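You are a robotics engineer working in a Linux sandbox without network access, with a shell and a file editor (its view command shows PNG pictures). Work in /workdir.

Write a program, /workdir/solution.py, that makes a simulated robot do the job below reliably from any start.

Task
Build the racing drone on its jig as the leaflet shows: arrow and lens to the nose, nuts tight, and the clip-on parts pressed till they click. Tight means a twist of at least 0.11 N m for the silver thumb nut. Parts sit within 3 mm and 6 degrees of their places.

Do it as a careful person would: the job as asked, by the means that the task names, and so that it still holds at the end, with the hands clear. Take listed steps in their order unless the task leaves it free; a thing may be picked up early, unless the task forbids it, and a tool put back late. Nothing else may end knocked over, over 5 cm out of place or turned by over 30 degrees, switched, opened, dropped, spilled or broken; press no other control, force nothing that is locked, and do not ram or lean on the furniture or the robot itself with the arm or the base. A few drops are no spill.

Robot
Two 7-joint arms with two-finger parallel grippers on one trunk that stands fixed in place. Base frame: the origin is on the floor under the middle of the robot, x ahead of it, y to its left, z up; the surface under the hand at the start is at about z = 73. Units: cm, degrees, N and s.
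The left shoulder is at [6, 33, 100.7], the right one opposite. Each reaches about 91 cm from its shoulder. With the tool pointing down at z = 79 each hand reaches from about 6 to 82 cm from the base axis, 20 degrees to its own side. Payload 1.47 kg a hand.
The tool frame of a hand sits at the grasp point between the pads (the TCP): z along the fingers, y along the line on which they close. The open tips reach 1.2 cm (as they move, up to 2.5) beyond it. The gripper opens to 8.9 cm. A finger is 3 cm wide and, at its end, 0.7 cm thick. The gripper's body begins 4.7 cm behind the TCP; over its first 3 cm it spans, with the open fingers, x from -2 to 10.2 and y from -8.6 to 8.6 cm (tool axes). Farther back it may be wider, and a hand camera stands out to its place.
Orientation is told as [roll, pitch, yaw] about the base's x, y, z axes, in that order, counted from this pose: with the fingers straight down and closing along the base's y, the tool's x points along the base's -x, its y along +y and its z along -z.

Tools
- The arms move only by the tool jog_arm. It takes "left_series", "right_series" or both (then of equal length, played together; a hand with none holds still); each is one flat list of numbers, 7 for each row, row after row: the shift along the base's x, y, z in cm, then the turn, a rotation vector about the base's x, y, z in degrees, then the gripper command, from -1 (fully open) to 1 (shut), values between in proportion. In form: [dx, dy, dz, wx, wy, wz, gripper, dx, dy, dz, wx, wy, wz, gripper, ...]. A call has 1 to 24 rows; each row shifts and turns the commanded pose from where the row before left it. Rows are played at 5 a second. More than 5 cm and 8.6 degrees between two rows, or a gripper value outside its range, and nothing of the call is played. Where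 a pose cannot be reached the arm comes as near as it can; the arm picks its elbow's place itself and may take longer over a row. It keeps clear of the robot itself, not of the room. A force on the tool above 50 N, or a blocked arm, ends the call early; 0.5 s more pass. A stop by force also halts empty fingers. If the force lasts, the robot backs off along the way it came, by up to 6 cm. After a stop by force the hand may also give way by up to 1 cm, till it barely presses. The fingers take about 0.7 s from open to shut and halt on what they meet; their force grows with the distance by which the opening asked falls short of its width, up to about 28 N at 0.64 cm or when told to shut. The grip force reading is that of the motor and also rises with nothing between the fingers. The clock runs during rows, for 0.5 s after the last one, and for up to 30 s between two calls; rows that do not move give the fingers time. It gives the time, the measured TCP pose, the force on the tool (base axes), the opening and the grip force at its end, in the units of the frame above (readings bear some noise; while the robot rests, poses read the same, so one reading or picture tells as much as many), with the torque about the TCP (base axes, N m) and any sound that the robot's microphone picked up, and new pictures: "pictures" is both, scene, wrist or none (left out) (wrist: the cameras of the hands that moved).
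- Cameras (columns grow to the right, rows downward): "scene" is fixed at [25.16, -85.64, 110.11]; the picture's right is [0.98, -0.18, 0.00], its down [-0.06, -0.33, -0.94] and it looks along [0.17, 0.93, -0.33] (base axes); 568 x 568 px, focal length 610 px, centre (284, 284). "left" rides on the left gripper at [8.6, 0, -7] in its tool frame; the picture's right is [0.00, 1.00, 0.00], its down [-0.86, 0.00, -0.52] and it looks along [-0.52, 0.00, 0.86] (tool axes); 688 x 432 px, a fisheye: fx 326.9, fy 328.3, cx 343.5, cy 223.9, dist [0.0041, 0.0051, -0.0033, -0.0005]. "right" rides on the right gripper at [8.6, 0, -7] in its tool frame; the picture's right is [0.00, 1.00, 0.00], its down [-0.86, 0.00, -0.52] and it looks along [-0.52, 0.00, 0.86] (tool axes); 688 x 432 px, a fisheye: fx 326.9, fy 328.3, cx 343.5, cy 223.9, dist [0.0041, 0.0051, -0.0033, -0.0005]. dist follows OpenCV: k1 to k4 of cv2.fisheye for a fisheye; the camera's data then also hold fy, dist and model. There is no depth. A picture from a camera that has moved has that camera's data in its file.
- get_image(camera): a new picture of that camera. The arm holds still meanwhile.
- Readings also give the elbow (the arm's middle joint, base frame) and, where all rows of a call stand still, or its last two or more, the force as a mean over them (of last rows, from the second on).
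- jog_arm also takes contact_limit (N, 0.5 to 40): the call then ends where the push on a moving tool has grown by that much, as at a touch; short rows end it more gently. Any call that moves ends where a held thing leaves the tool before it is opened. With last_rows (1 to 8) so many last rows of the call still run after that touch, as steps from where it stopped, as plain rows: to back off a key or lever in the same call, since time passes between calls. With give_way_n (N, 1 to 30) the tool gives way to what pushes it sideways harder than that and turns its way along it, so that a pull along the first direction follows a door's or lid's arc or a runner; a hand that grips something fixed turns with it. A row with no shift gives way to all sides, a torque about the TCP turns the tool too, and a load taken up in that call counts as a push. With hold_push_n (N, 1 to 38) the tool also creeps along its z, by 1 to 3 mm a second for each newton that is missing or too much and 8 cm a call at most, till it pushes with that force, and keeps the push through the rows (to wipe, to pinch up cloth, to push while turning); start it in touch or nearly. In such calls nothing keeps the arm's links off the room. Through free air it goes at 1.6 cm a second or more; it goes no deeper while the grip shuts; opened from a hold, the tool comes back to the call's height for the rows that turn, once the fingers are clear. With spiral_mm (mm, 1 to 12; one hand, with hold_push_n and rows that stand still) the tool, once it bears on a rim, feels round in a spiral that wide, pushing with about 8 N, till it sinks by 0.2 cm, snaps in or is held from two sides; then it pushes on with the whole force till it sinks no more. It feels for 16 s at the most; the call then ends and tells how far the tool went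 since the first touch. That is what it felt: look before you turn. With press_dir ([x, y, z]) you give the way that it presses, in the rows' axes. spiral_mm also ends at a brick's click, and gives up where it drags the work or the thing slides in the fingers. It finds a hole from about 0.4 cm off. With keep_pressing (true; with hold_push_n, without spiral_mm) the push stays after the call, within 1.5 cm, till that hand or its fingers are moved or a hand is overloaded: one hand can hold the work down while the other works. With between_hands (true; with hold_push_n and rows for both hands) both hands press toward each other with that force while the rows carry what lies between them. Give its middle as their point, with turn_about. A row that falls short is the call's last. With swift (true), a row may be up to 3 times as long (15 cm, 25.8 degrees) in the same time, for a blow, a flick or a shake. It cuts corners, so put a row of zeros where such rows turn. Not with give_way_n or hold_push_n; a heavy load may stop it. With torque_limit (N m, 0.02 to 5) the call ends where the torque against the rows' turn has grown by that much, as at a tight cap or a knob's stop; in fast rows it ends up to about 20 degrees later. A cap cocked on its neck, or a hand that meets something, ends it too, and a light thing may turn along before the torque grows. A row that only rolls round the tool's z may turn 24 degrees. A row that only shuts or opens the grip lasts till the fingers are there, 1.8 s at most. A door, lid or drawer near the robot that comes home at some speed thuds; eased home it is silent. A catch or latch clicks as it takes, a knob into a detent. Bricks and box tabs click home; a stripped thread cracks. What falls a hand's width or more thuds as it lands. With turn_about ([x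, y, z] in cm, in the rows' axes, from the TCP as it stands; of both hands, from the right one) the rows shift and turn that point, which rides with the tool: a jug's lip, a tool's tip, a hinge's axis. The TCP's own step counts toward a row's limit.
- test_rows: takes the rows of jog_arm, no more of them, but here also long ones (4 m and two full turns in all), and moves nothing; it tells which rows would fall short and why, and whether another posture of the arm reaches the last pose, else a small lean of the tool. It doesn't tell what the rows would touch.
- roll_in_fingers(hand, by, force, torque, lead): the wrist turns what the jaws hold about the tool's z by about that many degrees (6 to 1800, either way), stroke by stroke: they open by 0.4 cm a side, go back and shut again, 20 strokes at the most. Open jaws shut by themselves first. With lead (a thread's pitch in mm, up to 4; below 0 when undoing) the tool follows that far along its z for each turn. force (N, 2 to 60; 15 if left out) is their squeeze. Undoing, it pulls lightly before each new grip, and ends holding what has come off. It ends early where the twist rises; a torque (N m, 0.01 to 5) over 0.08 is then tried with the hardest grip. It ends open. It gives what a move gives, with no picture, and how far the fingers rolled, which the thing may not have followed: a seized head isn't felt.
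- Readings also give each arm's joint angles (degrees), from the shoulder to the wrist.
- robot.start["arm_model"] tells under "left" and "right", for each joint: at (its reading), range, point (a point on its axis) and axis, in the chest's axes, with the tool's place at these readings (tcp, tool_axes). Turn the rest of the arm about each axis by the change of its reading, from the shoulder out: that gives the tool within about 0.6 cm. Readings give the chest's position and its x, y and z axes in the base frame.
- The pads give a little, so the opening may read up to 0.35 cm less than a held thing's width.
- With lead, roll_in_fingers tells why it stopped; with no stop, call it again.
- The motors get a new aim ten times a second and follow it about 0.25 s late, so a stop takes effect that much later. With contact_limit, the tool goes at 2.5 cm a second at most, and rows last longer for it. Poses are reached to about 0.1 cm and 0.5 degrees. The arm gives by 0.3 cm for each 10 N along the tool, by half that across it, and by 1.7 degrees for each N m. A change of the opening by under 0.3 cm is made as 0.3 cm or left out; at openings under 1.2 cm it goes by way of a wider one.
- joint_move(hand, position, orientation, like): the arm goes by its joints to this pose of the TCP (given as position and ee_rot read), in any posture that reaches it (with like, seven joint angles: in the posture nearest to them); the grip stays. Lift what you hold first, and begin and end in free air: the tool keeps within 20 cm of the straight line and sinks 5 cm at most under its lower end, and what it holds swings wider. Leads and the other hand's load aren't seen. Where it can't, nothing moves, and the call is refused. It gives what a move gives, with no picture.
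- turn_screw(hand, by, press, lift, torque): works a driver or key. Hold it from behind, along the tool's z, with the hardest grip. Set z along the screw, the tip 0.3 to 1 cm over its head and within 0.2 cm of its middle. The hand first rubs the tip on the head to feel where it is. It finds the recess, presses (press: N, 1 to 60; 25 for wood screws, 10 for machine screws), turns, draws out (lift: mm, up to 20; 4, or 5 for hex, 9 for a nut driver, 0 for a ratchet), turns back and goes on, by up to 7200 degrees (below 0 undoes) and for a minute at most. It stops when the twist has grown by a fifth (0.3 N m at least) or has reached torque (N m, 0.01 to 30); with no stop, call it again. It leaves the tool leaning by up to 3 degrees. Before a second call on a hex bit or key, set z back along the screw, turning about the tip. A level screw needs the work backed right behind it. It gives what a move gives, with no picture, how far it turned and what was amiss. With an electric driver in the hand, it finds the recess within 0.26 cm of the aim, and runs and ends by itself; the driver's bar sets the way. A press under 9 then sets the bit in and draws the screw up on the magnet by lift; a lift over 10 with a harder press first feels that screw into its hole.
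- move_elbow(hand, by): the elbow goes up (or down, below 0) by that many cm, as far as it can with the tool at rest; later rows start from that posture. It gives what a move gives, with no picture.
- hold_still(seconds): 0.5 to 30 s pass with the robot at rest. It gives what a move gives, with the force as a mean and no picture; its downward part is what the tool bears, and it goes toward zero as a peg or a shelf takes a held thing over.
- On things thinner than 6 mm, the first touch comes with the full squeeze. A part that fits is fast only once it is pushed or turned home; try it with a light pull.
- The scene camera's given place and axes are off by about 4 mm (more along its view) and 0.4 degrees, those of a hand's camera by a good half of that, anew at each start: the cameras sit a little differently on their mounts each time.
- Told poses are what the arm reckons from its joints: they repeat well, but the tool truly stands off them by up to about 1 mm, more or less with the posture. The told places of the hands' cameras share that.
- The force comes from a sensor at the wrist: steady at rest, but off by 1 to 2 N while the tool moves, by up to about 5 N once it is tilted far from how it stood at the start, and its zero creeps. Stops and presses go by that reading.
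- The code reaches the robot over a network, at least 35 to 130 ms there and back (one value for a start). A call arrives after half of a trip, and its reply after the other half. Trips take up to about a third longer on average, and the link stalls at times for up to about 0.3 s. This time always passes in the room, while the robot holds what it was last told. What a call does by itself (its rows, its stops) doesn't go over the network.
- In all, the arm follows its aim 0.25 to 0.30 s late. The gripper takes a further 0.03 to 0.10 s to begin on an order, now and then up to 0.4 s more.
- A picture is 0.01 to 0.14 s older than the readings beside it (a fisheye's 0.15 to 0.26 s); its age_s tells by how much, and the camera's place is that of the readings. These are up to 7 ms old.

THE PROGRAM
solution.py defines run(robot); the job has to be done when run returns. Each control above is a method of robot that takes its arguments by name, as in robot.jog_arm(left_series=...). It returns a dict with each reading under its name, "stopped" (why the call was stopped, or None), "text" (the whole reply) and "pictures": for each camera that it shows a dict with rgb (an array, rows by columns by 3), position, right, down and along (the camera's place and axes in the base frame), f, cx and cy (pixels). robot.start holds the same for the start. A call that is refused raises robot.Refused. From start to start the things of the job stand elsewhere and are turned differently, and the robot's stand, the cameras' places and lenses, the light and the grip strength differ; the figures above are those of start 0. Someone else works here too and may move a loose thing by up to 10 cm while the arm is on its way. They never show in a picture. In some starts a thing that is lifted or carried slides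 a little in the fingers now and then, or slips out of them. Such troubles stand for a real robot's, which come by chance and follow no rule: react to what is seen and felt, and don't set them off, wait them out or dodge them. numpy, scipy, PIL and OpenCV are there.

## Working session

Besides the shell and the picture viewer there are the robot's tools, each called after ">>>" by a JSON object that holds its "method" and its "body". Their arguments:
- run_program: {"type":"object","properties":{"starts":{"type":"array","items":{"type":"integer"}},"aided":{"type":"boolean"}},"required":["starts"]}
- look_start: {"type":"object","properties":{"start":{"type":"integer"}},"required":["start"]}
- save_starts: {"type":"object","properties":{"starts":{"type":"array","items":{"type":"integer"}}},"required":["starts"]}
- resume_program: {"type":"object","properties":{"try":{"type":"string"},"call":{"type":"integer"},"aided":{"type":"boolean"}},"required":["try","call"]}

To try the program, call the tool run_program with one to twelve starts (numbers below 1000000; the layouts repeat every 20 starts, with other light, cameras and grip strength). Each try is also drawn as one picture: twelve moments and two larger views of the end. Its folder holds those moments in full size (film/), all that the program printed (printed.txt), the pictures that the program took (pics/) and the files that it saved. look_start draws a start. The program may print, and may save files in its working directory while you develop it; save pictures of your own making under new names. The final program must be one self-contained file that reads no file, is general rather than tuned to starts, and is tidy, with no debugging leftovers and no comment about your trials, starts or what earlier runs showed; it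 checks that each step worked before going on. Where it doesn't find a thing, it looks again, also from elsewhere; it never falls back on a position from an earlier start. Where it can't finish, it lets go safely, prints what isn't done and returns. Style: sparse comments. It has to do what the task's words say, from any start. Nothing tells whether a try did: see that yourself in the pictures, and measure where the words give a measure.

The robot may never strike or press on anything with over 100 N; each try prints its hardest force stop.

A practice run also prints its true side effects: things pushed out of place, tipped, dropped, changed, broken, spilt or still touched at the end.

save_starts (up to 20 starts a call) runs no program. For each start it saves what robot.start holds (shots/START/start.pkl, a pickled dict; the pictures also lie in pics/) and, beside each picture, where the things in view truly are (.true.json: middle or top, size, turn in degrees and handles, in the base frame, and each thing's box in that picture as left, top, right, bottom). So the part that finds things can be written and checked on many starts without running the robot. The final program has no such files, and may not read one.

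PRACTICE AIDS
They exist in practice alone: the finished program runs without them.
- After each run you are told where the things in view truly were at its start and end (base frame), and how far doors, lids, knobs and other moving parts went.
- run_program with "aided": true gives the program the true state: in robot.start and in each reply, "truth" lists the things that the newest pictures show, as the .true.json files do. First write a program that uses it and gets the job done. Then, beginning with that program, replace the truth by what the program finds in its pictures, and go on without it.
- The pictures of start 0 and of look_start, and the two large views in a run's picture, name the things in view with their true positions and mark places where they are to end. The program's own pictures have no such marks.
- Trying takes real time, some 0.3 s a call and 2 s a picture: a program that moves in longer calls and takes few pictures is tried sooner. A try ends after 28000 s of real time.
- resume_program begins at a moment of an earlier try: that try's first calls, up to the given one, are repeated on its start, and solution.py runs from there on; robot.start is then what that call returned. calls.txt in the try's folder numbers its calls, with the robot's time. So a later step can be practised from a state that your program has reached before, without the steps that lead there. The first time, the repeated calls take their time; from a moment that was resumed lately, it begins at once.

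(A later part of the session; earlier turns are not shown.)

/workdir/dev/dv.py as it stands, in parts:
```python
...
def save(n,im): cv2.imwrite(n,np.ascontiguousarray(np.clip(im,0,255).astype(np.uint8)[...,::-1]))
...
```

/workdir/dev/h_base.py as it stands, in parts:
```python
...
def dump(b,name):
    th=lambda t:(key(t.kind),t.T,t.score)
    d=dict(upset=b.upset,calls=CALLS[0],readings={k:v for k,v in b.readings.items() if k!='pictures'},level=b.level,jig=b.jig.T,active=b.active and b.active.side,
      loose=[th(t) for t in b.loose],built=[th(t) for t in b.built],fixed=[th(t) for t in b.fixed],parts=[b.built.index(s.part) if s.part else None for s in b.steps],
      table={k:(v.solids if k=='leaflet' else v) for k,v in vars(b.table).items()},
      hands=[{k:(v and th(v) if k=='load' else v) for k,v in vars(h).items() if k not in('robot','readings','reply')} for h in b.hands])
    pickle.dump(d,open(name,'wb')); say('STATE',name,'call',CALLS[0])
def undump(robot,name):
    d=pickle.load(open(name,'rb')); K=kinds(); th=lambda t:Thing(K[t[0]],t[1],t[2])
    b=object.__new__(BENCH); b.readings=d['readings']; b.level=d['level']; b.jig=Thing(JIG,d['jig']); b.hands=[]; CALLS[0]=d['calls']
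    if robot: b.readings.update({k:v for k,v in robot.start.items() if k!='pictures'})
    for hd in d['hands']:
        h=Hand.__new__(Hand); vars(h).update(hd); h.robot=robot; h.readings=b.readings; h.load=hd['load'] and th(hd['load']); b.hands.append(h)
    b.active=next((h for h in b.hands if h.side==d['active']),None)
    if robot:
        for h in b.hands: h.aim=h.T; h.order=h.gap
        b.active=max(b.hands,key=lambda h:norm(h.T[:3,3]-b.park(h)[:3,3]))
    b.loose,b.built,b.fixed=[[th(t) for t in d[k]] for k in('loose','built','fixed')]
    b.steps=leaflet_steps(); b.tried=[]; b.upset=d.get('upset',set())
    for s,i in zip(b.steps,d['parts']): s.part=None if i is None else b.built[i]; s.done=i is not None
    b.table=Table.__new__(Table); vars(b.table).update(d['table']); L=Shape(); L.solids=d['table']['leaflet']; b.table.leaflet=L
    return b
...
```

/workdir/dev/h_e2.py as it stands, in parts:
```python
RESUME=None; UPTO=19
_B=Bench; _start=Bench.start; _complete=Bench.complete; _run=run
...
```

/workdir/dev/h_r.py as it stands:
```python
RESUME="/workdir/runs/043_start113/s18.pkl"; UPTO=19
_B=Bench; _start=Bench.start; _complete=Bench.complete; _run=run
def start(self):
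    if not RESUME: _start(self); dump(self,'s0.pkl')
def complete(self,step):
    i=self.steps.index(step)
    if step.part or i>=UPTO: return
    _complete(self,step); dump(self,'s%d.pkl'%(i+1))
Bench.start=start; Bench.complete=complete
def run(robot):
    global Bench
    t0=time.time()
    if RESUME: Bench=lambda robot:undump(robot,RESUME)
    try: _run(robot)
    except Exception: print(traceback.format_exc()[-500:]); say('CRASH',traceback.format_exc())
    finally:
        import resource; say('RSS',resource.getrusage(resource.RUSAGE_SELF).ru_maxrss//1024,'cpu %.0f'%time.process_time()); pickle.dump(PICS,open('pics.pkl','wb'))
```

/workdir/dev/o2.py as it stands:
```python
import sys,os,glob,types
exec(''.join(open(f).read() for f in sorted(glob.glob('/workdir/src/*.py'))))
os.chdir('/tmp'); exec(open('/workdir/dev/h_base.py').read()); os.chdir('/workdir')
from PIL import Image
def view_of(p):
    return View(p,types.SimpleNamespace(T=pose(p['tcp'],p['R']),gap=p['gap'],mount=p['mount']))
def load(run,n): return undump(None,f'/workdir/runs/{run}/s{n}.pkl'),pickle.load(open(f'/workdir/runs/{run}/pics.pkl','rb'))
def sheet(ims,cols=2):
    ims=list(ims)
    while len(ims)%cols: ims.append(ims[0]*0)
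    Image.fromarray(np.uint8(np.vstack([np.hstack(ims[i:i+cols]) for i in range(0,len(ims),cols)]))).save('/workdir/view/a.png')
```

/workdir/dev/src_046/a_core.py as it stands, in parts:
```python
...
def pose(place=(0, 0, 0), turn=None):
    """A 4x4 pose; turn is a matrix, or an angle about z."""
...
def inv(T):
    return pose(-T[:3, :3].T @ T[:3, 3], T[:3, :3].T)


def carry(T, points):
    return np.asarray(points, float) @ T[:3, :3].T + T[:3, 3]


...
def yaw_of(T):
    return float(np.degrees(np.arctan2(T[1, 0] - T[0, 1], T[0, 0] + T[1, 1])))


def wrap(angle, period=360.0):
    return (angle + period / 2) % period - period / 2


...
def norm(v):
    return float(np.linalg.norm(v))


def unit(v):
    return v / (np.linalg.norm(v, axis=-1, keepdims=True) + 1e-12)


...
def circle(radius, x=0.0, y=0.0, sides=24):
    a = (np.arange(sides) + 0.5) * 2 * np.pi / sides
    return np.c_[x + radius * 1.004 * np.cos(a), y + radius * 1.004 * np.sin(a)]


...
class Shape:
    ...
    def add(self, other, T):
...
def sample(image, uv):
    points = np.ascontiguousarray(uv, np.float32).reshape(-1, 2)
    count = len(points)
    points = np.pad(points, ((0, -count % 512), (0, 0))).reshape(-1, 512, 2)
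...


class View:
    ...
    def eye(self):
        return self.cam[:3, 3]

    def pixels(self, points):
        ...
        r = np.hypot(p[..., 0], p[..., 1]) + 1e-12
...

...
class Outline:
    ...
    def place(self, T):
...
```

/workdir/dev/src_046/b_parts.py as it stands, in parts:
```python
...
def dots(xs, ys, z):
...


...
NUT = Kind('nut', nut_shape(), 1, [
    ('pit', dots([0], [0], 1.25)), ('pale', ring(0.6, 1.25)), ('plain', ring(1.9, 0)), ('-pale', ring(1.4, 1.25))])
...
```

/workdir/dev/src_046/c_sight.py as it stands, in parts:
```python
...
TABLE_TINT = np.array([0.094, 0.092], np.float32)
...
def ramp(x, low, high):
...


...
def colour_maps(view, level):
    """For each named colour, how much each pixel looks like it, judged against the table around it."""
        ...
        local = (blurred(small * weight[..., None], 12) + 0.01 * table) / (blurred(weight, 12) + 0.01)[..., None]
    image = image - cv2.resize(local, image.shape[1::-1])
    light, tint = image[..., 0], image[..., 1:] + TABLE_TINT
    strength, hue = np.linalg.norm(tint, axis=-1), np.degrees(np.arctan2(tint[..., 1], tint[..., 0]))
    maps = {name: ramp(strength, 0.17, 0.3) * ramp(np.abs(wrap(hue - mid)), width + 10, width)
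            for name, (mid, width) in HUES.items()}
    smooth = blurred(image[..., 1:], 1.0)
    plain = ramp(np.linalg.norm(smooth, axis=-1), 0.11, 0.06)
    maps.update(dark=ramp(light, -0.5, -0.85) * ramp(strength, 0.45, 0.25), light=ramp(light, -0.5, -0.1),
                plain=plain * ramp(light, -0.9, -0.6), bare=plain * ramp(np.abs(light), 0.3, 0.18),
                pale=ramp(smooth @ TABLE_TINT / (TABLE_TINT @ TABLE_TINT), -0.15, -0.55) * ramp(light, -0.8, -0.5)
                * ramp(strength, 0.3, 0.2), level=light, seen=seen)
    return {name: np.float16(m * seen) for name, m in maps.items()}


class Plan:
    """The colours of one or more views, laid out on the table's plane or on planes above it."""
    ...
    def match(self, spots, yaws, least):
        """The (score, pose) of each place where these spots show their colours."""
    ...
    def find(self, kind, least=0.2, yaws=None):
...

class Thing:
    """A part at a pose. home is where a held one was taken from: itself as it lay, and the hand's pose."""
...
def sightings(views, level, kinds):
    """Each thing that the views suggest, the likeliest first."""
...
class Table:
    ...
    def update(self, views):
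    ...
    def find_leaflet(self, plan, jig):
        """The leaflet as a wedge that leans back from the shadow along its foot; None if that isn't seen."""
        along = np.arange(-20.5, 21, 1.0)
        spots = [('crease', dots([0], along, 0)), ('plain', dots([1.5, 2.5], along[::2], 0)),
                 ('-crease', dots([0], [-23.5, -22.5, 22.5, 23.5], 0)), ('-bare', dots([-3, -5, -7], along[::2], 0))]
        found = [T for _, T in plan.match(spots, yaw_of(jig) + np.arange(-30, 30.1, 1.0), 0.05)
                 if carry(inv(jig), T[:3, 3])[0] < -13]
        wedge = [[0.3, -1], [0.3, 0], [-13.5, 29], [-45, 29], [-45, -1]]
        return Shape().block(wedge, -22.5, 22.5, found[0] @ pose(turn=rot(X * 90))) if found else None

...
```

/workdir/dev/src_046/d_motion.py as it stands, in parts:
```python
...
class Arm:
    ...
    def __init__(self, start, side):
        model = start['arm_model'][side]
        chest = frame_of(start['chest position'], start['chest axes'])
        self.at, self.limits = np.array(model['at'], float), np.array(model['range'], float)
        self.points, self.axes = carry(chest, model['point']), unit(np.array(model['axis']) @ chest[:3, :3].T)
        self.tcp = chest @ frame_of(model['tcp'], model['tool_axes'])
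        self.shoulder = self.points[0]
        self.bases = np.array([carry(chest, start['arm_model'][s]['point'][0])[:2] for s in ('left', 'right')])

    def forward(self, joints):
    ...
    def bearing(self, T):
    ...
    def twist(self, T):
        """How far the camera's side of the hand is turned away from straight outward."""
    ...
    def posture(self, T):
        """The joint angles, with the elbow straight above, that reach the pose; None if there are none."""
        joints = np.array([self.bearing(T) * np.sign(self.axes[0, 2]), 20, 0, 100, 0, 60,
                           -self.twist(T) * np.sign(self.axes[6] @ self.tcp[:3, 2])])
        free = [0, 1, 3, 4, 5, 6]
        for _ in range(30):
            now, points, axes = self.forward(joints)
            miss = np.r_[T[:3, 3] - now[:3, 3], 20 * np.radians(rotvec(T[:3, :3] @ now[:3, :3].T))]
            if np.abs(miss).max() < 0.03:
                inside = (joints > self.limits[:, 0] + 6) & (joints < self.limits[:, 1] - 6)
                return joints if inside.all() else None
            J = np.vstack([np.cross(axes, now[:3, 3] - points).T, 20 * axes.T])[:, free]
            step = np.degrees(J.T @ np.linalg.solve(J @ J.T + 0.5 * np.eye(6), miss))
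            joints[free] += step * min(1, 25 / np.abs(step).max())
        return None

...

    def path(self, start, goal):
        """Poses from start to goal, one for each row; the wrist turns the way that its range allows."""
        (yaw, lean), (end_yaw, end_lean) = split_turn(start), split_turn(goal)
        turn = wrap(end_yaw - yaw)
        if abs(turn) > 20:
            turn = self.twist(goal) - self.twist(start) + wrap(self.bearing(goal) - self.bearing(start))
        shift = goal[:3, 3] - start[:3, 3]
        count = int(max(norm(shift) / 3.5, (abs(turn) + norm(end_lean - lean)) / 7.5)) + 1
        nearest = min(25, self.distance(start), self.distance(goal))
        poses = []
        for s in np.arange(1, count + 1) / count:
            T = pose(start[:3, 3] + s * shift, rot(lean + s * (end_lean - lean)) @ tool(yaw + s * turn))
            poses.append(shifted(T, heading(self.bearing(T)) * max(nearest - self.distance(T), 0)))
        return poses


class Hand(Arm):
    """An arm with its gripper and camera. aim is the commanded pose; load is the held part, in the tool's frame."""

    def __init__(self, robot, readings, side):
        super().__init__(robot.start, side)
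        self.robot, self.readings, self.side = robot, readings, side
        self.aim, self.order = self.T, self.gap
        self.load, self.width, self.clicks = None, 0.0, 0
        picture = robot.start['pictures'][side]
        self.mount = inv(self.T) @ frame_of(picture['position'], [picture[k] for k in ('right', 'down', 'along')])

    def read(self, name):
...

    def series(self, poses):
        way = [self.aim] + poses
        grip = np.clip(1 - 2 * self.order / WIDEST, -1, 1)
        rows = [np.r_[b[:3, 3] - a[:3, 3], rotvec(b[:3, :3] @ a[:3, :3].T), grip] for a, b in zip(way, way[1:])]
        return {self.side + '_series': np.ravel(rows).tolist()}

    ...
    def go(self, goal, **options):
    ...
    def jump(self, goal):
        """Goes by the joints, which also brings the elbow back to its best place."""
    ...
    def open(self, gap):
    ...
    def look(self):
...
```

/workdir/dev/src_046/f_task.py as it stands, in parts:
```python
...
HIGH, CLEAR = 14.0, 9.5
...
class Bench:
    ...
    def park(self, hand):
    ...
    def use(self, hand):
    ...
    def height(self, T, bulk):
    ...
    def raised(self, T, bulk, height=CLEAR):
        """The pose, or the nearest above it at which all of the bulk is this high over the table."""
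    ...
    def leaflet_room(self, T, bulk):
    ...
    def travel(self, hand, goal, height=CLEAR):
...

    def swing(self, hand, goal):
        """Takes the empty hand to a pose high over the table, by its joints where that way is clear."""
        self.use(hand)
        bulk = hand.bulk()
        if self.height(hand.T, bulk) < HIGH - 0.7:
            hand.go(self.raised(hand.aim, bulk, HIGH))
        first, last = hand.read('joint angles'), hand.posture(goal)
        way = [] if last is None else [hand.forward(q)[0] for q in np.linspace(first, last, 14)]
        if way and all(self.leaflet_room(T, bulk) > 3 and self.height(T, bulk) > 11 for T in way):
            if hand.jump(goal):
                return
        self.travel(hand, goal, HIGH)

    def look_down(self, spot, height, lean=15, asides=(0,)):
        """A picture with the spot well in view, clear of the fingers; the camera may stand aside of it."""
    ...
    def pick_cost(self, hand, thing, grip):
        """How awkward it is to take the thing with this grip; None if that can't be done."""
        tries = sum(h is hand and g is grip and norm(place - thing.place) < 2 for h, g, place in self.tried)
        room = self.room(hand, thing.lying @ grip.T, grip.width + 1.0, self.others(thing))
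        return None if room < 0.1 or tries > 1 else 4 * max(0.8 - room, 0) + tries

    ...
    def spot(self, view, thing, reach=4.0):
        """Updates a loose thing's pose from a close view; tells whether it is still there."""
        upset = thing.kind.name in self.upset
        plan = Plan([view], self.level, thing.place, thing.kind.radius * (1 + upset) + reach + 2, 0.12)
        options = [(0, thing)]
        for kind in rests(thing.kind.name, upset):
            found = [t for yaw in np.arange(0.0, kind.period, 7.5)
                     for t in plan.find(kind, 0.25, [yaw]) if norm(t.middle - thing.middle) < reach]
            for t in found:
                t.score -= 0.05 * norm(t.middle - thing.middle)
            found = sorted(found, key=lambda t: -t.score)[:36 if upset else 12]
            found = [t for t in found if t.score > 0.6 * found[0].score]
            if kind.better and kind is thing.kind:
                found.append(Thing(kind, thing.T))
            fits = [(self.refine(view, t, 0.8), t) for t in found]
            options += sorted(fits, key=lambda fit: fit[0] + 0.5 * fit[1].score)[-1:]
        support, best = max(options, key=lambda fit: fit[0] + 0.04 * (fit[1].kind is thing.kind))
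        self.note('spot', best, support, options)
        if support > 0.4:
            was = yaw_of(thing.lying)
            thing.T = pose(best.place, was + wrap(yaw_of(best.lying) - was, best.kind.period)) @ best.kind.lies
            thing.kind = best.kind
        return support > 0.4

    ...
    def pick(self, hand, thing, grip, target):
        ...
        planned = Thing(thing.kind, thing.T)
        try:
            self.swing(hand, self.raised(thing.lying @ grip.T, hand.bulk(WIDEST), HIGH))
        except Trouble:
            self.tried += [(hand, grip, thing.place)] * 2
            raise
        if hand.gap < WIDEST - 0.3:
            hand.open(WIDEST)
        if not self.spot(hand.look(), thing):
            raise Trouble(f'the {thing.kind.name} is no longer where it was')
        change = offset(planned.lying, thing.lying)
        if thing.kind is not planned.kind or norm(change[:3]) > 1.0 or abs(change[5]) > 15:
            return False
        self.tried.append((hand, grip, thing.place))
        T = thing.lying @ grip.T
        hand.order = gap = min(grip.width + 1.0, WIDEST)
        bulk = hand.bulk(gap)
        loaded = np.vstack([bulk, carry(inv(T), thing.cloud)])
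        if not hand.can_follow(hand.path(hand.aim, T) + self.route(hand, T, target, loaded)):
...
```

View /workdir/view/a.png

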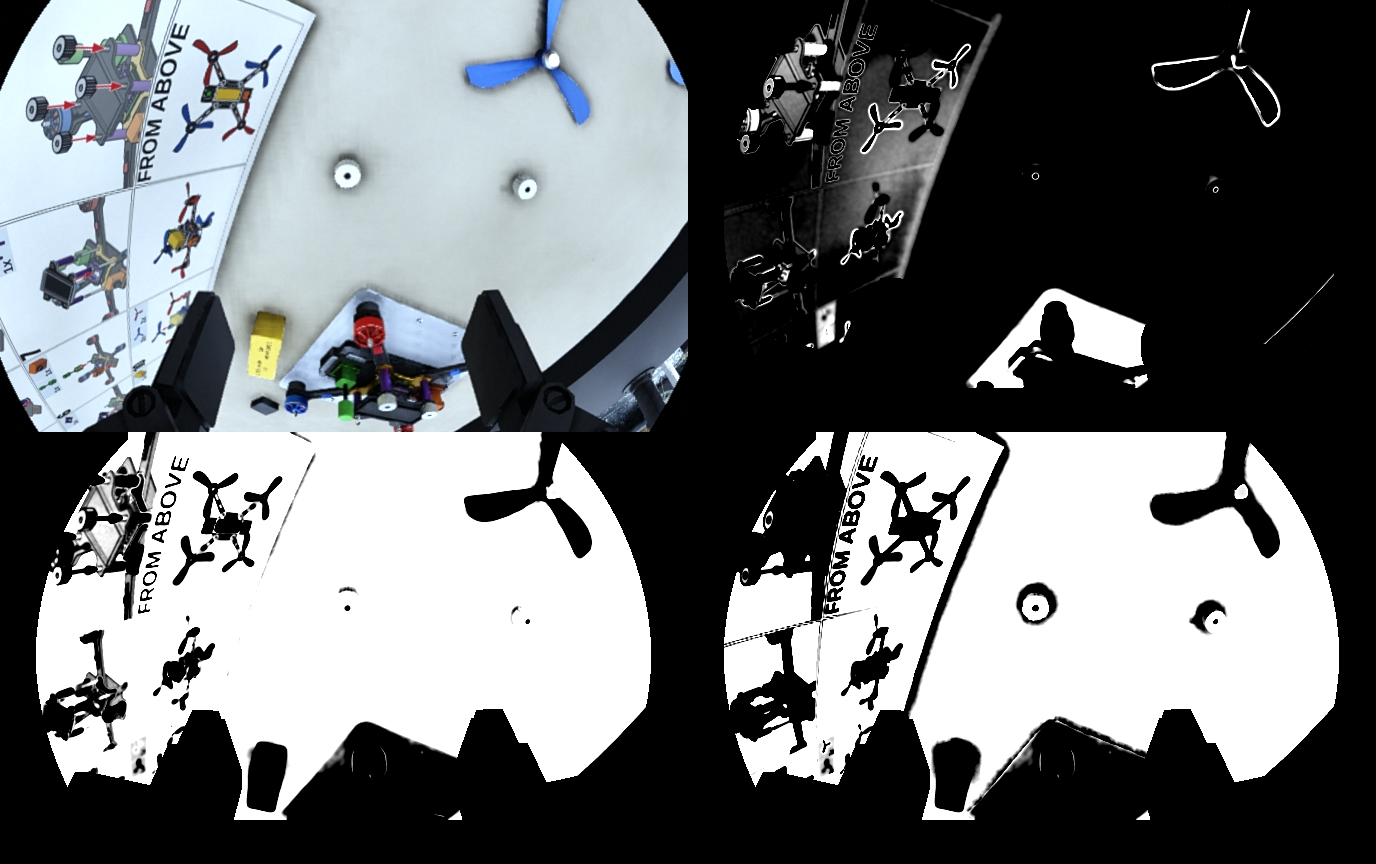

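```bash
cd /workdir && grep -n -B1 -A4 "^NUT = " src/b_parts.py; grep -n -A22 "^class View" src/a_core.py; cat > /tmp/v.py <<'E'
exec(open('/workdir/dev/o2.py').read())
b,P=load('046_start120',12)
print(P[92]['rgb'][176,340:348:3].tolist(),P[92]['rgb'][230,400].tolist())
for r in sorted(glob.glob('/workdir/runs/0*_start6')+glob.glob('/workdir/runs/0*_start[468]6')+glob.glob('/workdir/runs/0*_start126')):
    try:
        d=pickle.load(open(r+'/s0.pkl','rb')); c=d['table']['leaflet'][0][2]
        print(r[-13:],np.round(c[np.abs(c[:,2]-73)<.3][:,:2],1).tolist())
    except Exception as e: pass
b,P=load('046_start126',13)
t=[t for t in b.loose if t.kind is NUT][0]; print(t.place)
vs=[view_of(p) for p in P[:9]]
v=min(vs,key=lambda v:norm(v.eye[:2]-t.place[:2]+[8,0]))
ims=[]
for v in sorted(vs,key=lambda v:norm(v.eye[:2]-t.place[:2]))[:2]:
    im=v.rgb.copy(); c=b.table.leaflet.solids[0][2]
    for i in range(len(c)):
        for j in range(i):
            if (abs(i-j) in(1,5)):
                pts=np.linspace(c[i],c[j],40); 
                for u in v.pixels(pts): cv2.circle(im,(int(u[0]),int(u[1])),1,(255,0,0),-1)
    ims.append(im)
sheet(ims)
E
python /tmp/v.py
```

```text
237-    ('-dark', dots([-5, 5], [-2.5, 0, 2.5], 3))])
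238:NUT = Kind('nut', nut_shape(), 1, [
239-    ('pit', dots([0], [0], 1.25)), ('pale', ring(0.6, 1.25)), ('plain', ring(1.9, 0)), ('-pale', ring(1.4, 1.25))])
240-BATTERY = Kind('battery', battery_shape(), 180, [
241-    ('yellow', dots([-3.2, -1.6, 0, 1.6, 3.2], [-1, 1], 3)), ('yellow', dots([-3.2, 0, 3.2], [-1, 1], 0)),
242-    ('-yellow', np.vstack([dots([-2.5, 0, 2.5], [-2.1, 2.1], z) for z in (0, 3)] + [dots([-4.4, 4.4], [0], 3)]))])
259:class View:
260-    """A hand camera's picture, with the tool's pose and the opening when it was taken."""
261-
262-    def __init__(self, picture, hand):
263-        self.rgb = np.asarray(picture['rgb'], np.float32)
264-        self.focal = np.array([picture['f'], picture['fy']], float)
265-        self.centre = np.array([picture['cx'], picture['cy']], float)
266-        self.bend = np.asarray(picture['dist'], float)
267-        self.hand, self.tcp, self.gap, self.maps = hand, hand.T, hand.gap, None
268-        self.logs = np.log(cv2.GaussianBlur(self.rgb, (0, 0), 0.6) + 14)
269-
270-    @property
271-    def cam(self):
272-        return self.tcp @ self.hand.mount
273-
274-    @property
275-    def eye(self):
276-        return self.cam[:3, 3]
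277-
278-    def pixels(self, points):
279-        p = (np.asarray(points, float) - self.eye) @ self.cam[:3, :3]
280-        r = np.hypot(p[..., 0], p[..., 1]) + 1e-12
281-        t = np.arctan2(r, p[..., 2])
[[247, 255, 255], [175, 190, 204], [7, 12, 19]] [200, 213, 216]
ns/018_start6 [[65.2, -11.2], [64.6, 33.8]]
ns/019_start6 [[65.2, -11.1], [64.5, 33.9]]
s/032_start66 [[65.4, -11.3], [64.5, 33.7]]
s/042_start86 [[65.4, -11.1], [64.5, 33.9]]
/046_start126 [[66.0, -13.5], [63.7, 31.4]]
[ 66.4  -14.4   72.98]
```

View /workdir/view/a.png

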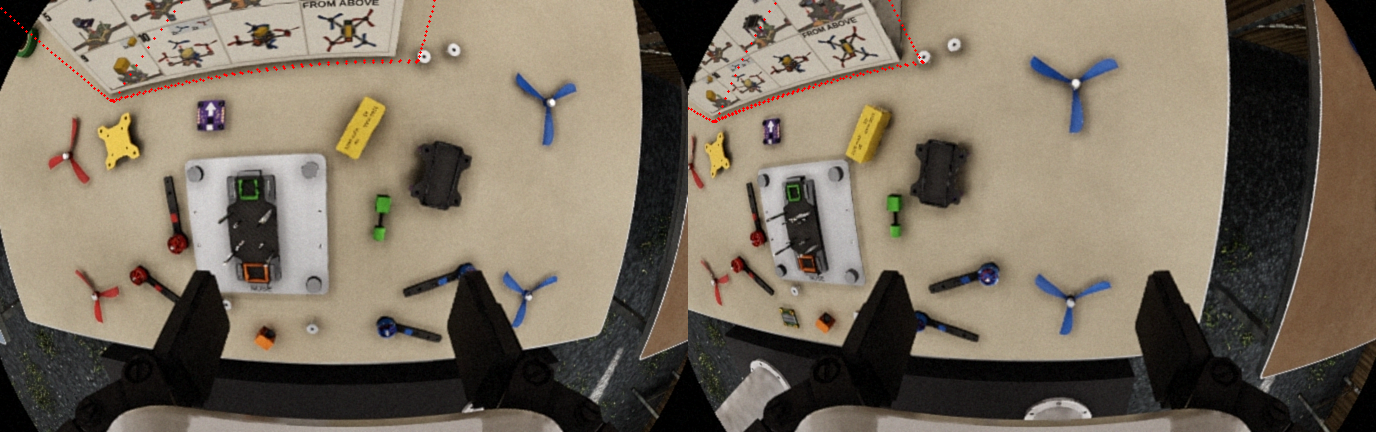

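```bash
cd /workdir && ls -d runs/0[234]*_start* | while read r; do [ -f $r/pics.pkl -a -f $r/s0.pkl ] && echo $r; done | wc -l; df -h /workdir | tail -1; cat > dev/lf0.py <<'E'
exec(open('/workdir/dev/o2.py').read())
os.makedirs('/workdir/cache',exist_ok=True)
seen=set()
for r in sorted(glob.glob('/workdir/runs/0[1234]*_start*'))[::-1]:
    n=int(r.split('start')[1])
    if n in seen or not(os.path.exists(r+'/pics.pkl') and os.path.exists(r+'/s0.pkl')): continue
    seen.add(n)
    if os.path.exists(f'/workdir/cache/sv{n}.pkl'): continue
    try:
        d=pickle.load(open(r+'/s0.pkl','rb')); P=pickle.load(open(r+'/pics.pkl','rb'))
        if len(P)<10: continue
        pickle.dump((d['jig'],d['level'],P[1:9]),open(f'/workdir/cache/sv{n}.pkl','wb'))
    except Exception as e: print(r,e)
print(len(seen))
E
python dev/lf0.py
```

```text
76
/dev/vda        252G   24G   58G  30% /
77
```

```bash
cd /workdir && cat > dev/lf1.py <<'E'
exec(open('/workdir/dev/o2.py').read())
import collections
res=collections.defaultdict(list)
for f in sorted(glob.glob('/workdir/cache/sv*.pkl')):
    n=int(f.split('sv')[1][:-4]); jig,level,P=pickle.load(open(f,'rb'))
    views=[view_of(p) for p in P]
    plan=Plan(views,level,carry(jig,[-22,0,0]),45,0.25)
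    along=np.arange(-20.5,21,1.0)
    base=[('crease',dots([0],along,0)),('plain',dots([1.5,2.5],along[::2],0)),('-bare',dots([-3,-5,-7],along[::2],0))]
    A=base+[('-crease',dots([0],[-23.5,-22.5,22.5,23.5],0))]
    B=A+[('crease',dots([0],[-20.5,-19.5,19.5,20.5],0))]
    C=base+[('-crease',dots([0],[-23,-22.5,-22,22,22.5,23],0)),('crease',dots([0],[-20.5,-20,-19.5,19.5,20,20.5],0))]
    row=[]
    for S in (A,B,C):
        found=[(s,T) for s,T in plan.match(S,yaw_of(jig)+np.arange(-30,30.1,1.0),0.03) if carry(inv(jig),T[:3,3])[0]<-13]
        if found:
            T=inv(jig)@found[0][1]; row.append([T[0,3],T[1,3],yaw_of(T),found[0][0]])
        else: row.append([0,0,0,0])
    res[n%20].append((n,np.array(row)))
pickle.dump(dict(res),open('/tmp/lf.pkl','wb'))
for k,v in sorted(res.items()):
    med=np.median([r for _,r in v],axis=(0,1))
    print(k,med.round(1),len(v),'max dev',[np.abs(np.array([r[j] for _,r in v])-med).max(0)[:3].round(1).tolist() for j in range(3)],'min score',np.min([r[:,3] for _,r in v],0))
E
time python dev/lf1.py
```

```text
0 [-21.6   6.2   4.5   0.5] 6 max dev [[0.4, 0.5, 1.5], [0.4, 0.5, 1.5], [0.4, 0.5, 1.5]] min score [0.25 0.23 0.23]
1 [-23.2 -10.8  -9.    0.4] 4 max dev [[0.0, 0.5, 1.0], [0.0, 0.5, 1.0], [0.2, 0.5, 1.0]] min score [0.31 0.3  0.3 ]
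2 [-22.    2.   -3.    0.4] 6 max dev [[0.3, 1.3, 1.0], [0.2, 0.5, 1.0], [0.3, 0.5, 1.0]] min score [0.19 0.15 0.16]
3 [-24.   10.8   4.    0.4] 4 max dev [[0.3, 1.0, 1.0], [0.3, 0.2, 1.0], [0.0, 0.2, 1.0]] min score [0.32 0.31 0.29]
4 [-23.    3.5   0.    0.4] 5 max dev [[0.5, 1.2, 1.0], [0.5, 0.5, 1.0], [0.5, 0.5, 1.0]] min score [0.35 0.32 0.33]
5 [-22.5   7.    5.    0.4] 3 max dev [[0.3, 0.5, 0.0], [0.2, 0.5, 0.0], [0.2, 0.5, 0.0]] min score [0.38 0.35 0.34]
6 [-21.7  -2.9   1.5   0.3] 4 max dev [[0.2, 1.9, 1.5], [0.3, 5.4, 1.5], [0.0, 0.4, 0.5]] min score [0.26 0.23 0.24]
7 [-22.2  -3.   -2.    0.3] 4 max dev [[0.2, 0.5, 1.0], [0.2, 0.5, 1.0], [0.2, 0.3, 1.0]] min score [0.3  0.29 0.28]
8 [-23.  -10.2   3.    0.4] 3 max dev [[0.5, 1.0, 2.0], [0.3, 1.0, 2.0], [0.3, 0.7, 2.0]] min score [0.39 0.36 0.35]
9 [-22.9   0.3  -2.    0.3] 4 max dev [[0.1, 0.2, 2.0], [0.4, 0.2, 2.0], [0.4, 0.2, 2.0]] min score [0.29 0.28 0.27]
10 [-21.5  -4.5   2.    0.5] 3 max dev [[0.2, 0.5, 1.0], [0.2, 0.2, 1.0], [0.2, 0.5, 1.0]] min score [0.46 0.44 0.42]
11 [-23.   -7.5  -3.    0.5] 3 max dev [[0.2, 0.8, 1.0], [0.2, 0.8, 1.0], [0.2, 0.8, 1.0]] min score [0.24 0.21 0.21]
12 [-24.2  -4.8  -5.    0.4] 3 max dev [[0.2, 0.3, 1.0], [0.2, 0.2, 1.0], [0.2, 0.2, 1.0]] min score [0.33 0.27 0.28]
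13 [-22.5   4.   -8.    0.3] 3 max dev [[0.3, 0.8, 1.0], [0.2, 0.0, 1.0], [0.2, 0.0, 1.0]] min score [0.27 0.22 0.22]
14 [-20.5   4.5  -6.    0.4] 3 max dev [[0.2, 0.5, 1.0], [0.2, 0.5, 1.0], [0.5, 0.5, 1.0]] min score [0.43 0.43 0.4 ]
15 [-21.5  -4.  -15.    0.2] 3 max dev [[0.2, 0.5, 1.0], [0.2, 0.3, 1.0], [0.2, 0.3, 1.0]] min score [0.18 0.17 0.17]
16 [-23.5  -5.3  -7.    0.3] 4 max dev [[0.2, 0.7, 1.0], [0.3, 0.3, 0.0], [0.3, 0.5, 1.0]] min score [0.29 0.26 0.26]
17 [-24.2   4.7  -2.    0.4] 5 max dev [[0.7, 0.8, 1.0], [0.3, 0.7, 1.0], [0.3, 0.5, 0.0]] min score [0.35 0.32 0.33]
18 [-23.7   3.    4.    0.2] 3 max dev [[0.3, 0.3, 0.0], [0.3, 0.2, 1.0], [0.3, 0.5, 1.0]] min score [0.24 0.23 0.23]
19 [-25.    4.3   3.    0.2] 4 max dev [[0.5, 0.3, 1.0], [0.5, 0.3, 0.0], [0.3, 0.5, 1.0]] min score [0.22 0.2  0.2 ]
real	1m23.688s
user	1m24.029s
sys	0m1.213s
```

```bash
cd /workdir && cat > /tmp/v.py <<'E'
exec(open('/workdir/dev/o2.py').read())
res=pickle.load(open('/tmp/lf.pkl','rb'))
ims=[];acc=[]
for k,v in res.items():
    for n,row in v[:2]:
        jig,level,P=pickle.load(open(f'/workdir/cache/sv{n}.pkl','rb'))
        views=[view_of(p) for p in P]
        T=jig@pose([row[2,0],row[2,1],0],row[2,2])
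        ys=np.arange(-26,26,0.1); zs=np.arange(14,0,-0.1)
        Yg,Zg=np.meshgrid(ys,zs); pts=carry(T,np.dstack([-Zg*np.tan(np.radians(25)),Yg,Zg]))
        num=0;den=1e-4
        for vw in views:
            vw.maps=colour_maps(vw,level); uv=vw.pixels(pts).astype(np.float32)
            w=sample(np.float32(vw.maps['seen']),uv)*unit(vw.eye-pts)[...,2]**12
            num=num+w[...,None]*np.dstack([sample(np.float32(vw.maps[c]),uv) for c in('plain','bare','pale')]); den=den+w
        acc.append(num/den[...,None])
m=np.mean(acc,0); np.save('/tmp/m.npy',np.array(acc))
g=lambda a:cv2.resize(np.dstack([np.uint8(255*np.clip(a,0,1))]*3),None,fx=1.3,fy=1.3)
sheet([g(m[...,0]),g(acc[0][...,0]),g(m[...,1]),g(acc[0][...,1]),g(m[...,2]),g(acc[5][...,0])])
E
python /tmp/v.py
```

```text
(no output)
```

View /workdir/view/a.png

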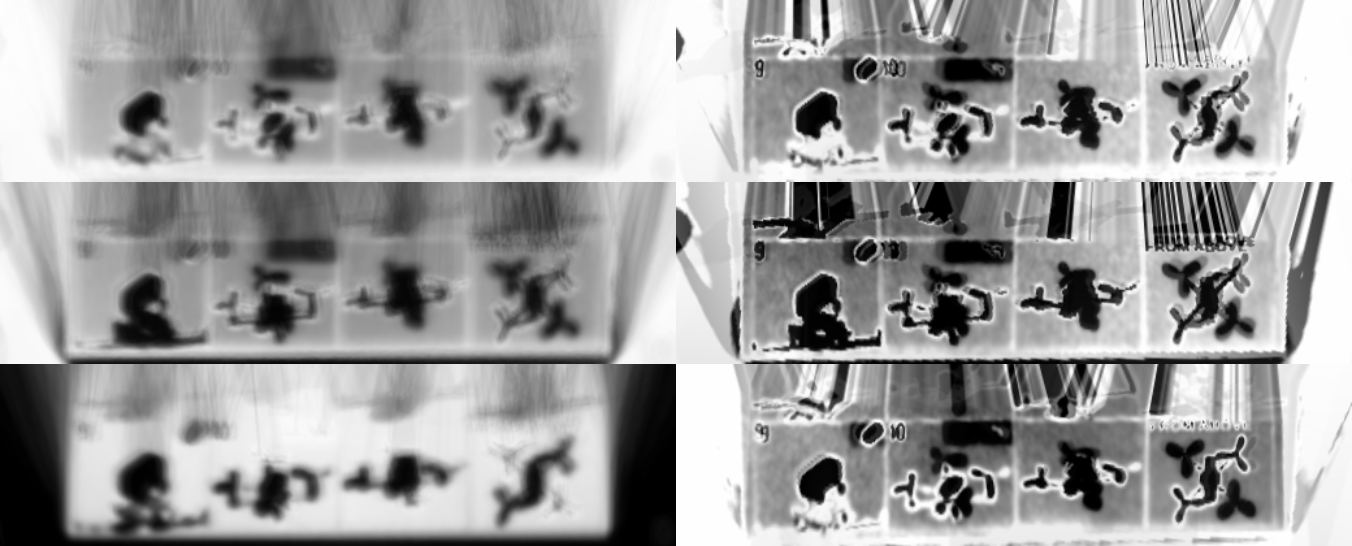

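```bash
cd /workdir && cat > dev/lf1.py <<'E'
exec(open('/workdir/dev/o2.py').read())
import collections
res=collections.defaultdict(list)
for f in sorted(glob.glob('/workdir/cache/sv*.pkl')):
    n=int(f.split('sv')[1][:-4]); jig,level,P=pickle.load(open(f,'rb'))
    views=[view_of(p) for p in P]
    plan=Plan(views,level,carry(jig,[-22,0,0]),45,0.25)
    along=np.arange(-20.5,21,1.0)
    ends=np.array([-1,-.5,0,0,.5,1]); sg=np.sign(np.arange(6)-2.5)
    base=[('crease',dots([0],along,0)),('plain',dots([1.5,2.5],along[::2],0)),('-bare',dots([-3,-5,-7],along[::2],0))]
    C=base+[('-crease',dots([0],[-23,-22.5,-22,22,22.5,23],0)),('crease',dots([0],[-20.5,-20,-19.5,19.5,20,20.5],0))]
    D=C+[('-plain',dots([-2.33],[-15,-5,5,15],5))]
    E=base+[('-crease',dots([0],[-22.5,-22,22,22.5],0)),('-plain',dots([-2.33],[-15,-5,5,15],5))]
    row=[]
    for S in (C,D,E):
        found=[(s,T) for s,T in plan.match(S,yaw_of(jig)+np.arange(-30,30.1,1.0),0.02) if carry(inv(jig),T[:3,3])[0]<-13]
        T=inv(jig)@found[0][1]; row.append([T[0,3],T[1,3],yaw_of(T),found[0][0],found[1][0]/found[0][0] if len(found)>1 else 0])
    res[n%20].append((n,np.array(row)))
dev=[];al=[]
for k,v in sorted(res.items()):
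    med=np.median([r for _,r in v],axis=(0,1))
    dev+=[np.abs(r-med)[:,:3] for _,r in v]; al+=[r[:,3:] for _,r in v]
print(np.max(dev,0),np.mean(dev,0)); print(np.percentile(al,[0,50,90,100],axis=0).transpose(1,2,0))
E
time python dev/lf1.py
```

```text
[[0.51 0.75 2.  ]
 [0.51 0.75 2.  ]
 [0.51 0.75 2.  ]] [[0.11 0.19 0.34]
 [0.12 0.18 0.38]
 [0.11 0.14 0.35]]
[[[0.16 0.35 0.49 0.55]
  [0.43 0.53 0.66 0.89]]

 [[0.14 0.33 0.45 0.49]
  [0.15 0.29 0.41 0.51]]

 [[0.14 0.35 0.46 0.51]
  [0.   0.53 0.6  0.72]]]
real	1m36.005s
user	1m37.215s
sys	0m1.440s
```

```bash
cd /workdir && cat > /tmp/v.py <<'E'
import pickle,glob,numpy as np
out=[]
for f in sorted(glob.glob('/workdir/cache/sv*.pkl')):
    n=int(f.split('sv')[1][:-4]); jig,level,P=pickle.load(open(f,'rb'))
    for side in('left','right'):
        v=[np.median(p['rgb'][60:250,200:480].reshape(-1,3),0) for p in P if p['hand']==side]
        if v: out.append((np.max(v),n,side,np.median(v,0)))
out.sort(key=lambda o:o[0])
for o in out[:4]+out[len(out)//2:][:1]+out[-8:]: print(o)
P=pickle.load(open('/workdir/runs/046_start120/pics.pkl','rb'))
print([int(np.median(p['rgb'][60:250,200:480].max(-1))) for p in P if p['hand']=='right'])
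E
python /tmp/v.py
```

```text
(np.float64(137.0), 57, 'left', array([124.5, 128.5, 120.5]))
(np.float64(139.0), 2, 'right', array([136. , 134.5, 127.5]))
(np.float64(139.0), 69, 'right', array([134. , 133.5, 127.5]))
(np.float64(139.0), 71, 'right', array([131.5, 130.5, 118. ]))
(np.float64(177.0), 79, 'left', array([175.5, 169.5, 151.5]))
(np.float64(213.0), 9, 'right', array([197.5, 182. , 158.5]))
(np.float64(217.0), 68, 'right', array([201.5, 179. , 150.5]))
(np.float64(222.0), 19, 'left', array([216. , 202.5, 180. ]))
(np.float64(223.0), 42, 'right', array([218., 206., 187.]))
(np.float64(226.0), 19, 'right', array([220.5, 207.5, 189.5]))
(np.float64(227.0), 42, 'left', array([213., 199., 177.]))
(np.float64(233.0), 7, 'right', array([229. , 212.5, 190.5]))
(np.float64(234.0), 120, 'right', array([212.5, 227. , 232. ]))
[230, 234, 201, 207, 217, 222, 207, 224, 221, 225, 207, 163, 206, 203, 150, 211, 191, 158, 150, 152, 222, 212, 236, 208, 221, 217, 219, 218, 219, 216, 201, 228, 204, 205, 221, 230, 244, 223, 198, 217, 227, 217]
```

```bash
cd /workdir && cat > dev/rep.py <<'E'
class Ed:
    def __init__(s,p): s.p='/workdir/src/'+p; s.s=open(s.p).read()
    def __call__(s,a,b):
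        assert s.s.count(a)==1,(a,s.s.count(a)); s.s=s.s.replace(a,b); open(s.p,'w').write(s.s)
E
python - <<'E'
exec(open('/workdir/dev/rep.py').read())
r=Ed('c_sight.py')
r('''    maps.update(dark=ramp(light, -0.5, -0.85) * ramp(strength, 0.45, 0.25), light=ramp(light, -0.5, -0.1),
                plain=plain * ramp(light, -0.9, -0.6), bare=plain * ramp(np.abs(light), 0.3, 0.18),
                pale=ramp(smooth @ TABLE_TINT / (TABLE_TINT @ TABLE_TINT), -0.15, -0.55) * ramp(light, -0.8, -0.5)
                * ramp(strength, 0.3, 0.2), level=light, seen=seen)
''','''    cool = ramp(smooth @ TABLE_TINT / (TABLE_TINT @ TABLE_TINT), -0.15, -0.55) * ramp(light, -0.8, -0.5)
    glare = ramp(view.rgb.min(-1), 225, 240) * ramp(light, 0.03, 0.08)
    maps.update(dark=ramp(light, -0.5, -0.85) * ramp(strength, 0.45, 0.25), light=ramp(light, -0.5, -0.1),
                plain=plain * ramp(light, -0.9, -0.6), bare=plain * ramp(np.abs(light), 0.3, 0.18),
                pale=np.maximum(cool, glare) * ramp(strength, 0.3, 0.2), level=light, seen=seen)
''')
r('''        """The leaflet as a wedge that leans back from the shadow along its foot; None if that isn't seen."""
        along = np.arange(-20.5, 21, 1.0)
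        spots = [('crease', dots([0], along, 0)), ('plain', dots([1.5, 2.5], along[::2], 0)),
                 ('-crease', dots([0], [-23.5, -22.5, 22.5, 23.5], 0)), ('-bare', dots([-3, -5, -7], along[::2], 0))]
        found = [T for _, T in plan.match(spots, yaw_of(jig) + np.arange(-30, 30.1, 1.0), 0.05)
''','''        """The leaflet as a wedge, from the shadow along its foot and its lowest drawings; None if it isn't seen."""
        along, ends = np.arange(-20.5, 21, 1.0), np.array([-20.5, -20, -19.5, 19.5, 20, 20.5])
        spots = [('crease', dots([0], along, 0)), ('plain', dots([1.5, 2.5], along[::2], 0)),
                 ('crease', dots([0], ends, 0)), ('-crease', dots([0], ends + 2.5 * np.sign(ends), 0)),
                 ('-bare', dots([-3, -5, -7], along[::2], 0)), ('-plain', dots([-2.33], [-15, -5, 5, 15], 5))]
        found = [T for _, T in plan.match(spots, yaw_of(jig) + np.arange(-30, 30.1, 1.0), 0.03)
''')
r=Ed('d_motion.py')
s=r.s
a=s.index('    def path(self, start, goal):'); b=s.index('\n\nclass Hand(Arm)')
path=s[a:b]
r('\n'+path,'')
path=path.replace('''            turn = self.twist(goal) - self.twist(start) + wrap(self.bearing(goal) - self.bearing(start))
''','''            wound = self.read('joint angles')[6] * self.wrist_way
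            wound += wrap(self.twist(start) - wound)
            turn = self.twist(goal) - wound + wrap(self.bearing(goal) - self.bearing(start))
''')
r('    def series(self, poses):',path+'\n    def series(self, poses):')
r('''        joints = np.array([self.bearing(T) * np.sign(self.axes[0, 2]), 20, 0, 100, 0, 60,
                           -self.twist(T) * np.sign(self.axes[6] @ self.tcp[:3, 2])])
''','''        joints = np.array([self.bearing(T) * np.sign(self.axes[0, 2]), 20, 0, 100, 0, 60, self.twist(T) * self.wrist_way])
''')
r('''        self.shoulder = self.points[0]
''','''        self.shoulder, self.wrist_way = self.points[0], -np.sign(self.axes[6] @ self.tcp[:3, 2])
''')
r=Ed('f_task.py')
r('''            if kind.better and kind is thing.kind:
''','''            if kind is thing.kind and (kind.better or not found):
''')
r('''        tries = sum(h is hand and g is grip and norm''','''        tries = sum(h is hand and g in (grip, None) and norm''')
r('''        if not self.spot(hand.look(), thing):
''','''        if not self.spot(hand.look(), thing):
            self.tried.append((hand, None, thing.place))
''')
r('''    def swing(self, hand, goal):
        """Takes the empty hand to a pose high over the table, by its joints where that way is clear."""
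        self.use(hand)
        bulk = hand.bulk()
        if self.height(hand.T, bulk) < HIGH - 0.7:
            hand.go(self.raised(hand.aim, bulk, HIGH))
        first, last = hand.read('joint angles'), hand.posture(goal)
        way = [] if last is None else [hand.forward(q)[0] for q in np.linspace(first, last, 14)]
        if way and all(self.leaflet_room(T, bulk) > 3 and self.height(T, bulk) > 11 for T in way):
            if hand.jump(goal):
                return
        self.travel(hand, goal, HIGH)
''','''    def vault(self, hand, goal, height):
        """Rises to this height and goes to the goal by the joints, if that way is clear; tells whether it did."""
        bulk = hand.bulk()
        if self.height(hand.T, bulk) < height - 0.7:
            hand.go(self.raised(hand.aim, bulk, height))
        first, last = hand.read('joint angles'), hand.posture(goal)
        way = [] if last is None else [hand.forward(q)[0] for q in np.linspace(first, last, 14)]
        return way and all(self.leaflet_room(T, bulk) > 3 and self.height(T, bulk) > 11 for T in way) and hand.jump(goal)

    def swing(self, hand, goal):
        """Takes the empty hand to a pose high over the table."""
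        self.use(hand)
        try:
            if not self.vault(hand, goal, HIGH):
                self.travel(hand, goal, HIGH)
        except Trouble:
            if not self.vault(hand, self.park(hand), HIGH + 14):
                raise
            self.travel(hand, goal, HIGH)
''')
E
cat > /tmp/v.py <<'E'
exec(open('/workdir/dev/o2.py').read())
b,P=load('046_start120',12)
ws={h.side:-np.sign(h.axes[6]@h.tcp[:3,2]) for h in b.hands}
d=[]
for p in P:
    h=[h for h in b.hands if h.side==p['hand']][0]
    d.append(wrap(p['q'][6]*ws[h.side]-h.twist(pose(p['tcp'],p['R']))))
print(np.percentile(d,[0,10,50,90,100]))
b.upset=set()
for gain in (1,1.07,1.15,1.25):
  for i in (92,):
    p=dict(P[i]); p['rgb']=np.clip(p['rgb']*float(gain),0,255)
    t=Thing(NUT,[t for t in b.loose if t.kind is NUT and t.place[0]>60][0].T)
    v=view_of(p); plan=Plan([v],b.level,t.place,6,0.12)
    print(gain,[round(x.score,2) for x in plan.find(NUT,0.1)],b.spot(v,t),t.place)
  vs=[view_of(dict(p,rgb=np.clip(p['rgb']*float(gain),0,255))) for p in P[1:9] if p['hand']=='right']
  print([(round(t.score,2),t.place[:2].round().tolist()) for t in sightings(vs,b.level,[NUT])[:9]])
E
python /tmp/v.py
```

```text
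[-26.04  -5.91   0.24   6.81  93.21]
1 [0.98] True [64.96 -5.82 73.01]
[(np.float64(0.89), [52.0, -12.0]), (np.float64(0.89), [64.0, -5.0]), (np.float64(0.83), [51.0, 0.0]), (np.float64(0.83), [51.0, -0.0]), (np.float64(0.77), [52.0, -12.0]), (np.float64(0.64), [33.0, 10.0]), (np.float64(0.35), [71.0, 13.0]), (np.float64(0.34), [74.0, -9.0]), (np.float64(0.33), [79.0, -5.0])]
1.07 [1.01] True [64.96 -5.82 73.01]
[(np.float64(0.63), [51.0, -0.0]), (np.float64(0.63), [52.0, -12.0]), (np.float64(0.58), [51.0, 0.0]), (np.float64(0.57), [52.0, -12.0]), (np.float64(0.4), [77.0, -4.0]), (np.float64(0.36), [64.0, -5.0]), (np.float64(0.36), [73.0, -9.0]), (np.float64(0.31), [58.0, -19.0]), (np.float64(0.3), [36.0, 3.0])]
1.15 [0.57] True [64.96 -5.82 73.01]
[(np.float64(0.47), [73.0, -9.0]), (np.float64(0.39), [72.0, 14.0]), (np.float64(0.39), [79.0, -8.0]), (np.float64(0.36), [79.0, 2.0]), (np.float64(0.36), [76.0, -4.0]), (np.float64(0.33), [79.0, 8.0]), (np.float64(0.31), [79.0, -5.0]), (np.float64(0.31), [72.0, 3.0]), (np.float64(0.3), [81.0, 5.0])]
1.25 [0.3, 0.21, 0.21] False [64.9  -5.63 73.01]
[(np.float64(0.47), [73.0, -9.0]), (np.float64(0.43), [72.0, 14.0]), (np.float64(0.4), [56.0, 4.0]), (np.float64(0.4), [79.0, -8.0]), (np.float64(0.36), [76.0, -4.0]), (np.float64(0.34), [79.0, 1.0]), (np.float64(0.33), [40.0, 4.0]), (np.float64(0.33), [81.0, 5.0]), (np.float64(0.32), [72.0, 3.0])]
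```

```bash
cd /workdir && python - <<'E'
exec(open('/workdir/dev/rep.py').read())
r=Ed('f_task.py')
r('''# Rounds of looking: how far the hand leans outward, and where about the jig the camera goes.
LOOKOUTS = [
    (15, [(11, -36), (-13, -36), (-13, -12), (11, -12), (11, 12), (-13, 12), (-13, 36), (11, 36)]),
    (15, [(0, 46), (18, 24), (-2, 24), (-20, 24), (-20, 0), (19, 0), (18, -24), (-2, -24), (-20, -24), (0, -46)]),
    (40, [(-18, -50), (-18, -30), (-18, 30), (-18, 50)])]
''','''# Rounds of looking: by the nearer or the farther hand, how far it leans outward, and where about the jig.
LOOKOUTS = [
    (min, 15, [(11, -36), (-13, -36), (-13, -12), (11, -12), (11, 12), (-13, 12), (-13, 36), (11, 36)]),
    (min, 15, [(0, 46), (18, 24), (-2, 24), (-20, 24), (-20, 0), (19, 0), (18, -24), (-2, -24), (-20, -24), (0, -46)]),
    (min, 40, [(-18, -50), (-18, -30), (-18, 30), (-18, 50)]),
    (max, 25, [(10, 30), (10, 14), (-6, 16), (-6, -16), (10, -14), (10, -30)])]
''')
r('''    def look_down(self, spot, height, lean=15, asides=(0,)):''','''    def look_down(self, spot, height, which=min, lean=15, asides=(0,)):''')
r("hand = min(self.hands, key=lambda hand: norm(hand.shoulder[:2]","hand = which(self.hands, key=lambda hand: norm(hand.shoulder[:2]")
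r("for lean, lookouts in LOOKOUTS:","for which, lean, lookouts in LOOKOUTS:")
r("self.look_down(spot, height, lean)","self.look_down(spot, height, which, lean)")
r('''        return way and all(self.leaflet_room(T, bulk) > 3 and self.height(T, bulk) > 11 for T in way) and hand.jump(goal)
''','''        clear = all(self.leaflet_room(T, bulk) > 3 and self.height(T, bulk) > 11 for T in way)
        return bool(way) and clear and hand.jump(goal)
''')
r=Ed('d_motion.py')
r('''        joints = np.array([self.bearing(T) * np.sign(self.axes[0, 2]), 20, 0, 100, 0, 60, self.twist(T) * self.wrist_way])
''','''        joints = np.array([self.bearing(T) * self.base_way, 20, 0, 100, 0, 60, self.twist(T) * self.wrist_way])
''')
r('''        self.shoulder, self.wrist_way = self.points[0], -np.sign(self.axes[6] @ self.tcp[:3, 2])
''','''        self.shoulder = self.points[0]
        self.base_way, self.wrist_way = np.sign([self.axes[0, 2], -self.axes[6] @ self.tcp[:3, 2]])
''')
E
python - <<'E'
p='/workdir/dev/h_base.py'; s=open(p).read()
if 'wrist_way' not in s:
    s=s.replace("vars(h).update(hd);","vars(h).update(hd); h.base_way,h.wrist_way=np.sign([h.axes[0,2],-h.axes[6]@h.tcp[:3,2]]);")
    open(p,'w').write(s)
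E
grep -n "STATE s10" runs/046_start117/log.txt; sed 's#^RESUME=None; UPTO=19#RESUME="/workdir/runs/046_start117/s10.pkl"; UPTO=11#' dev/h_e2.py > dev/h_r.py && python dev/build.py h_base.py h_r.py
```

```text
397:# STATE s10.pkl call 251
2074 lines
```

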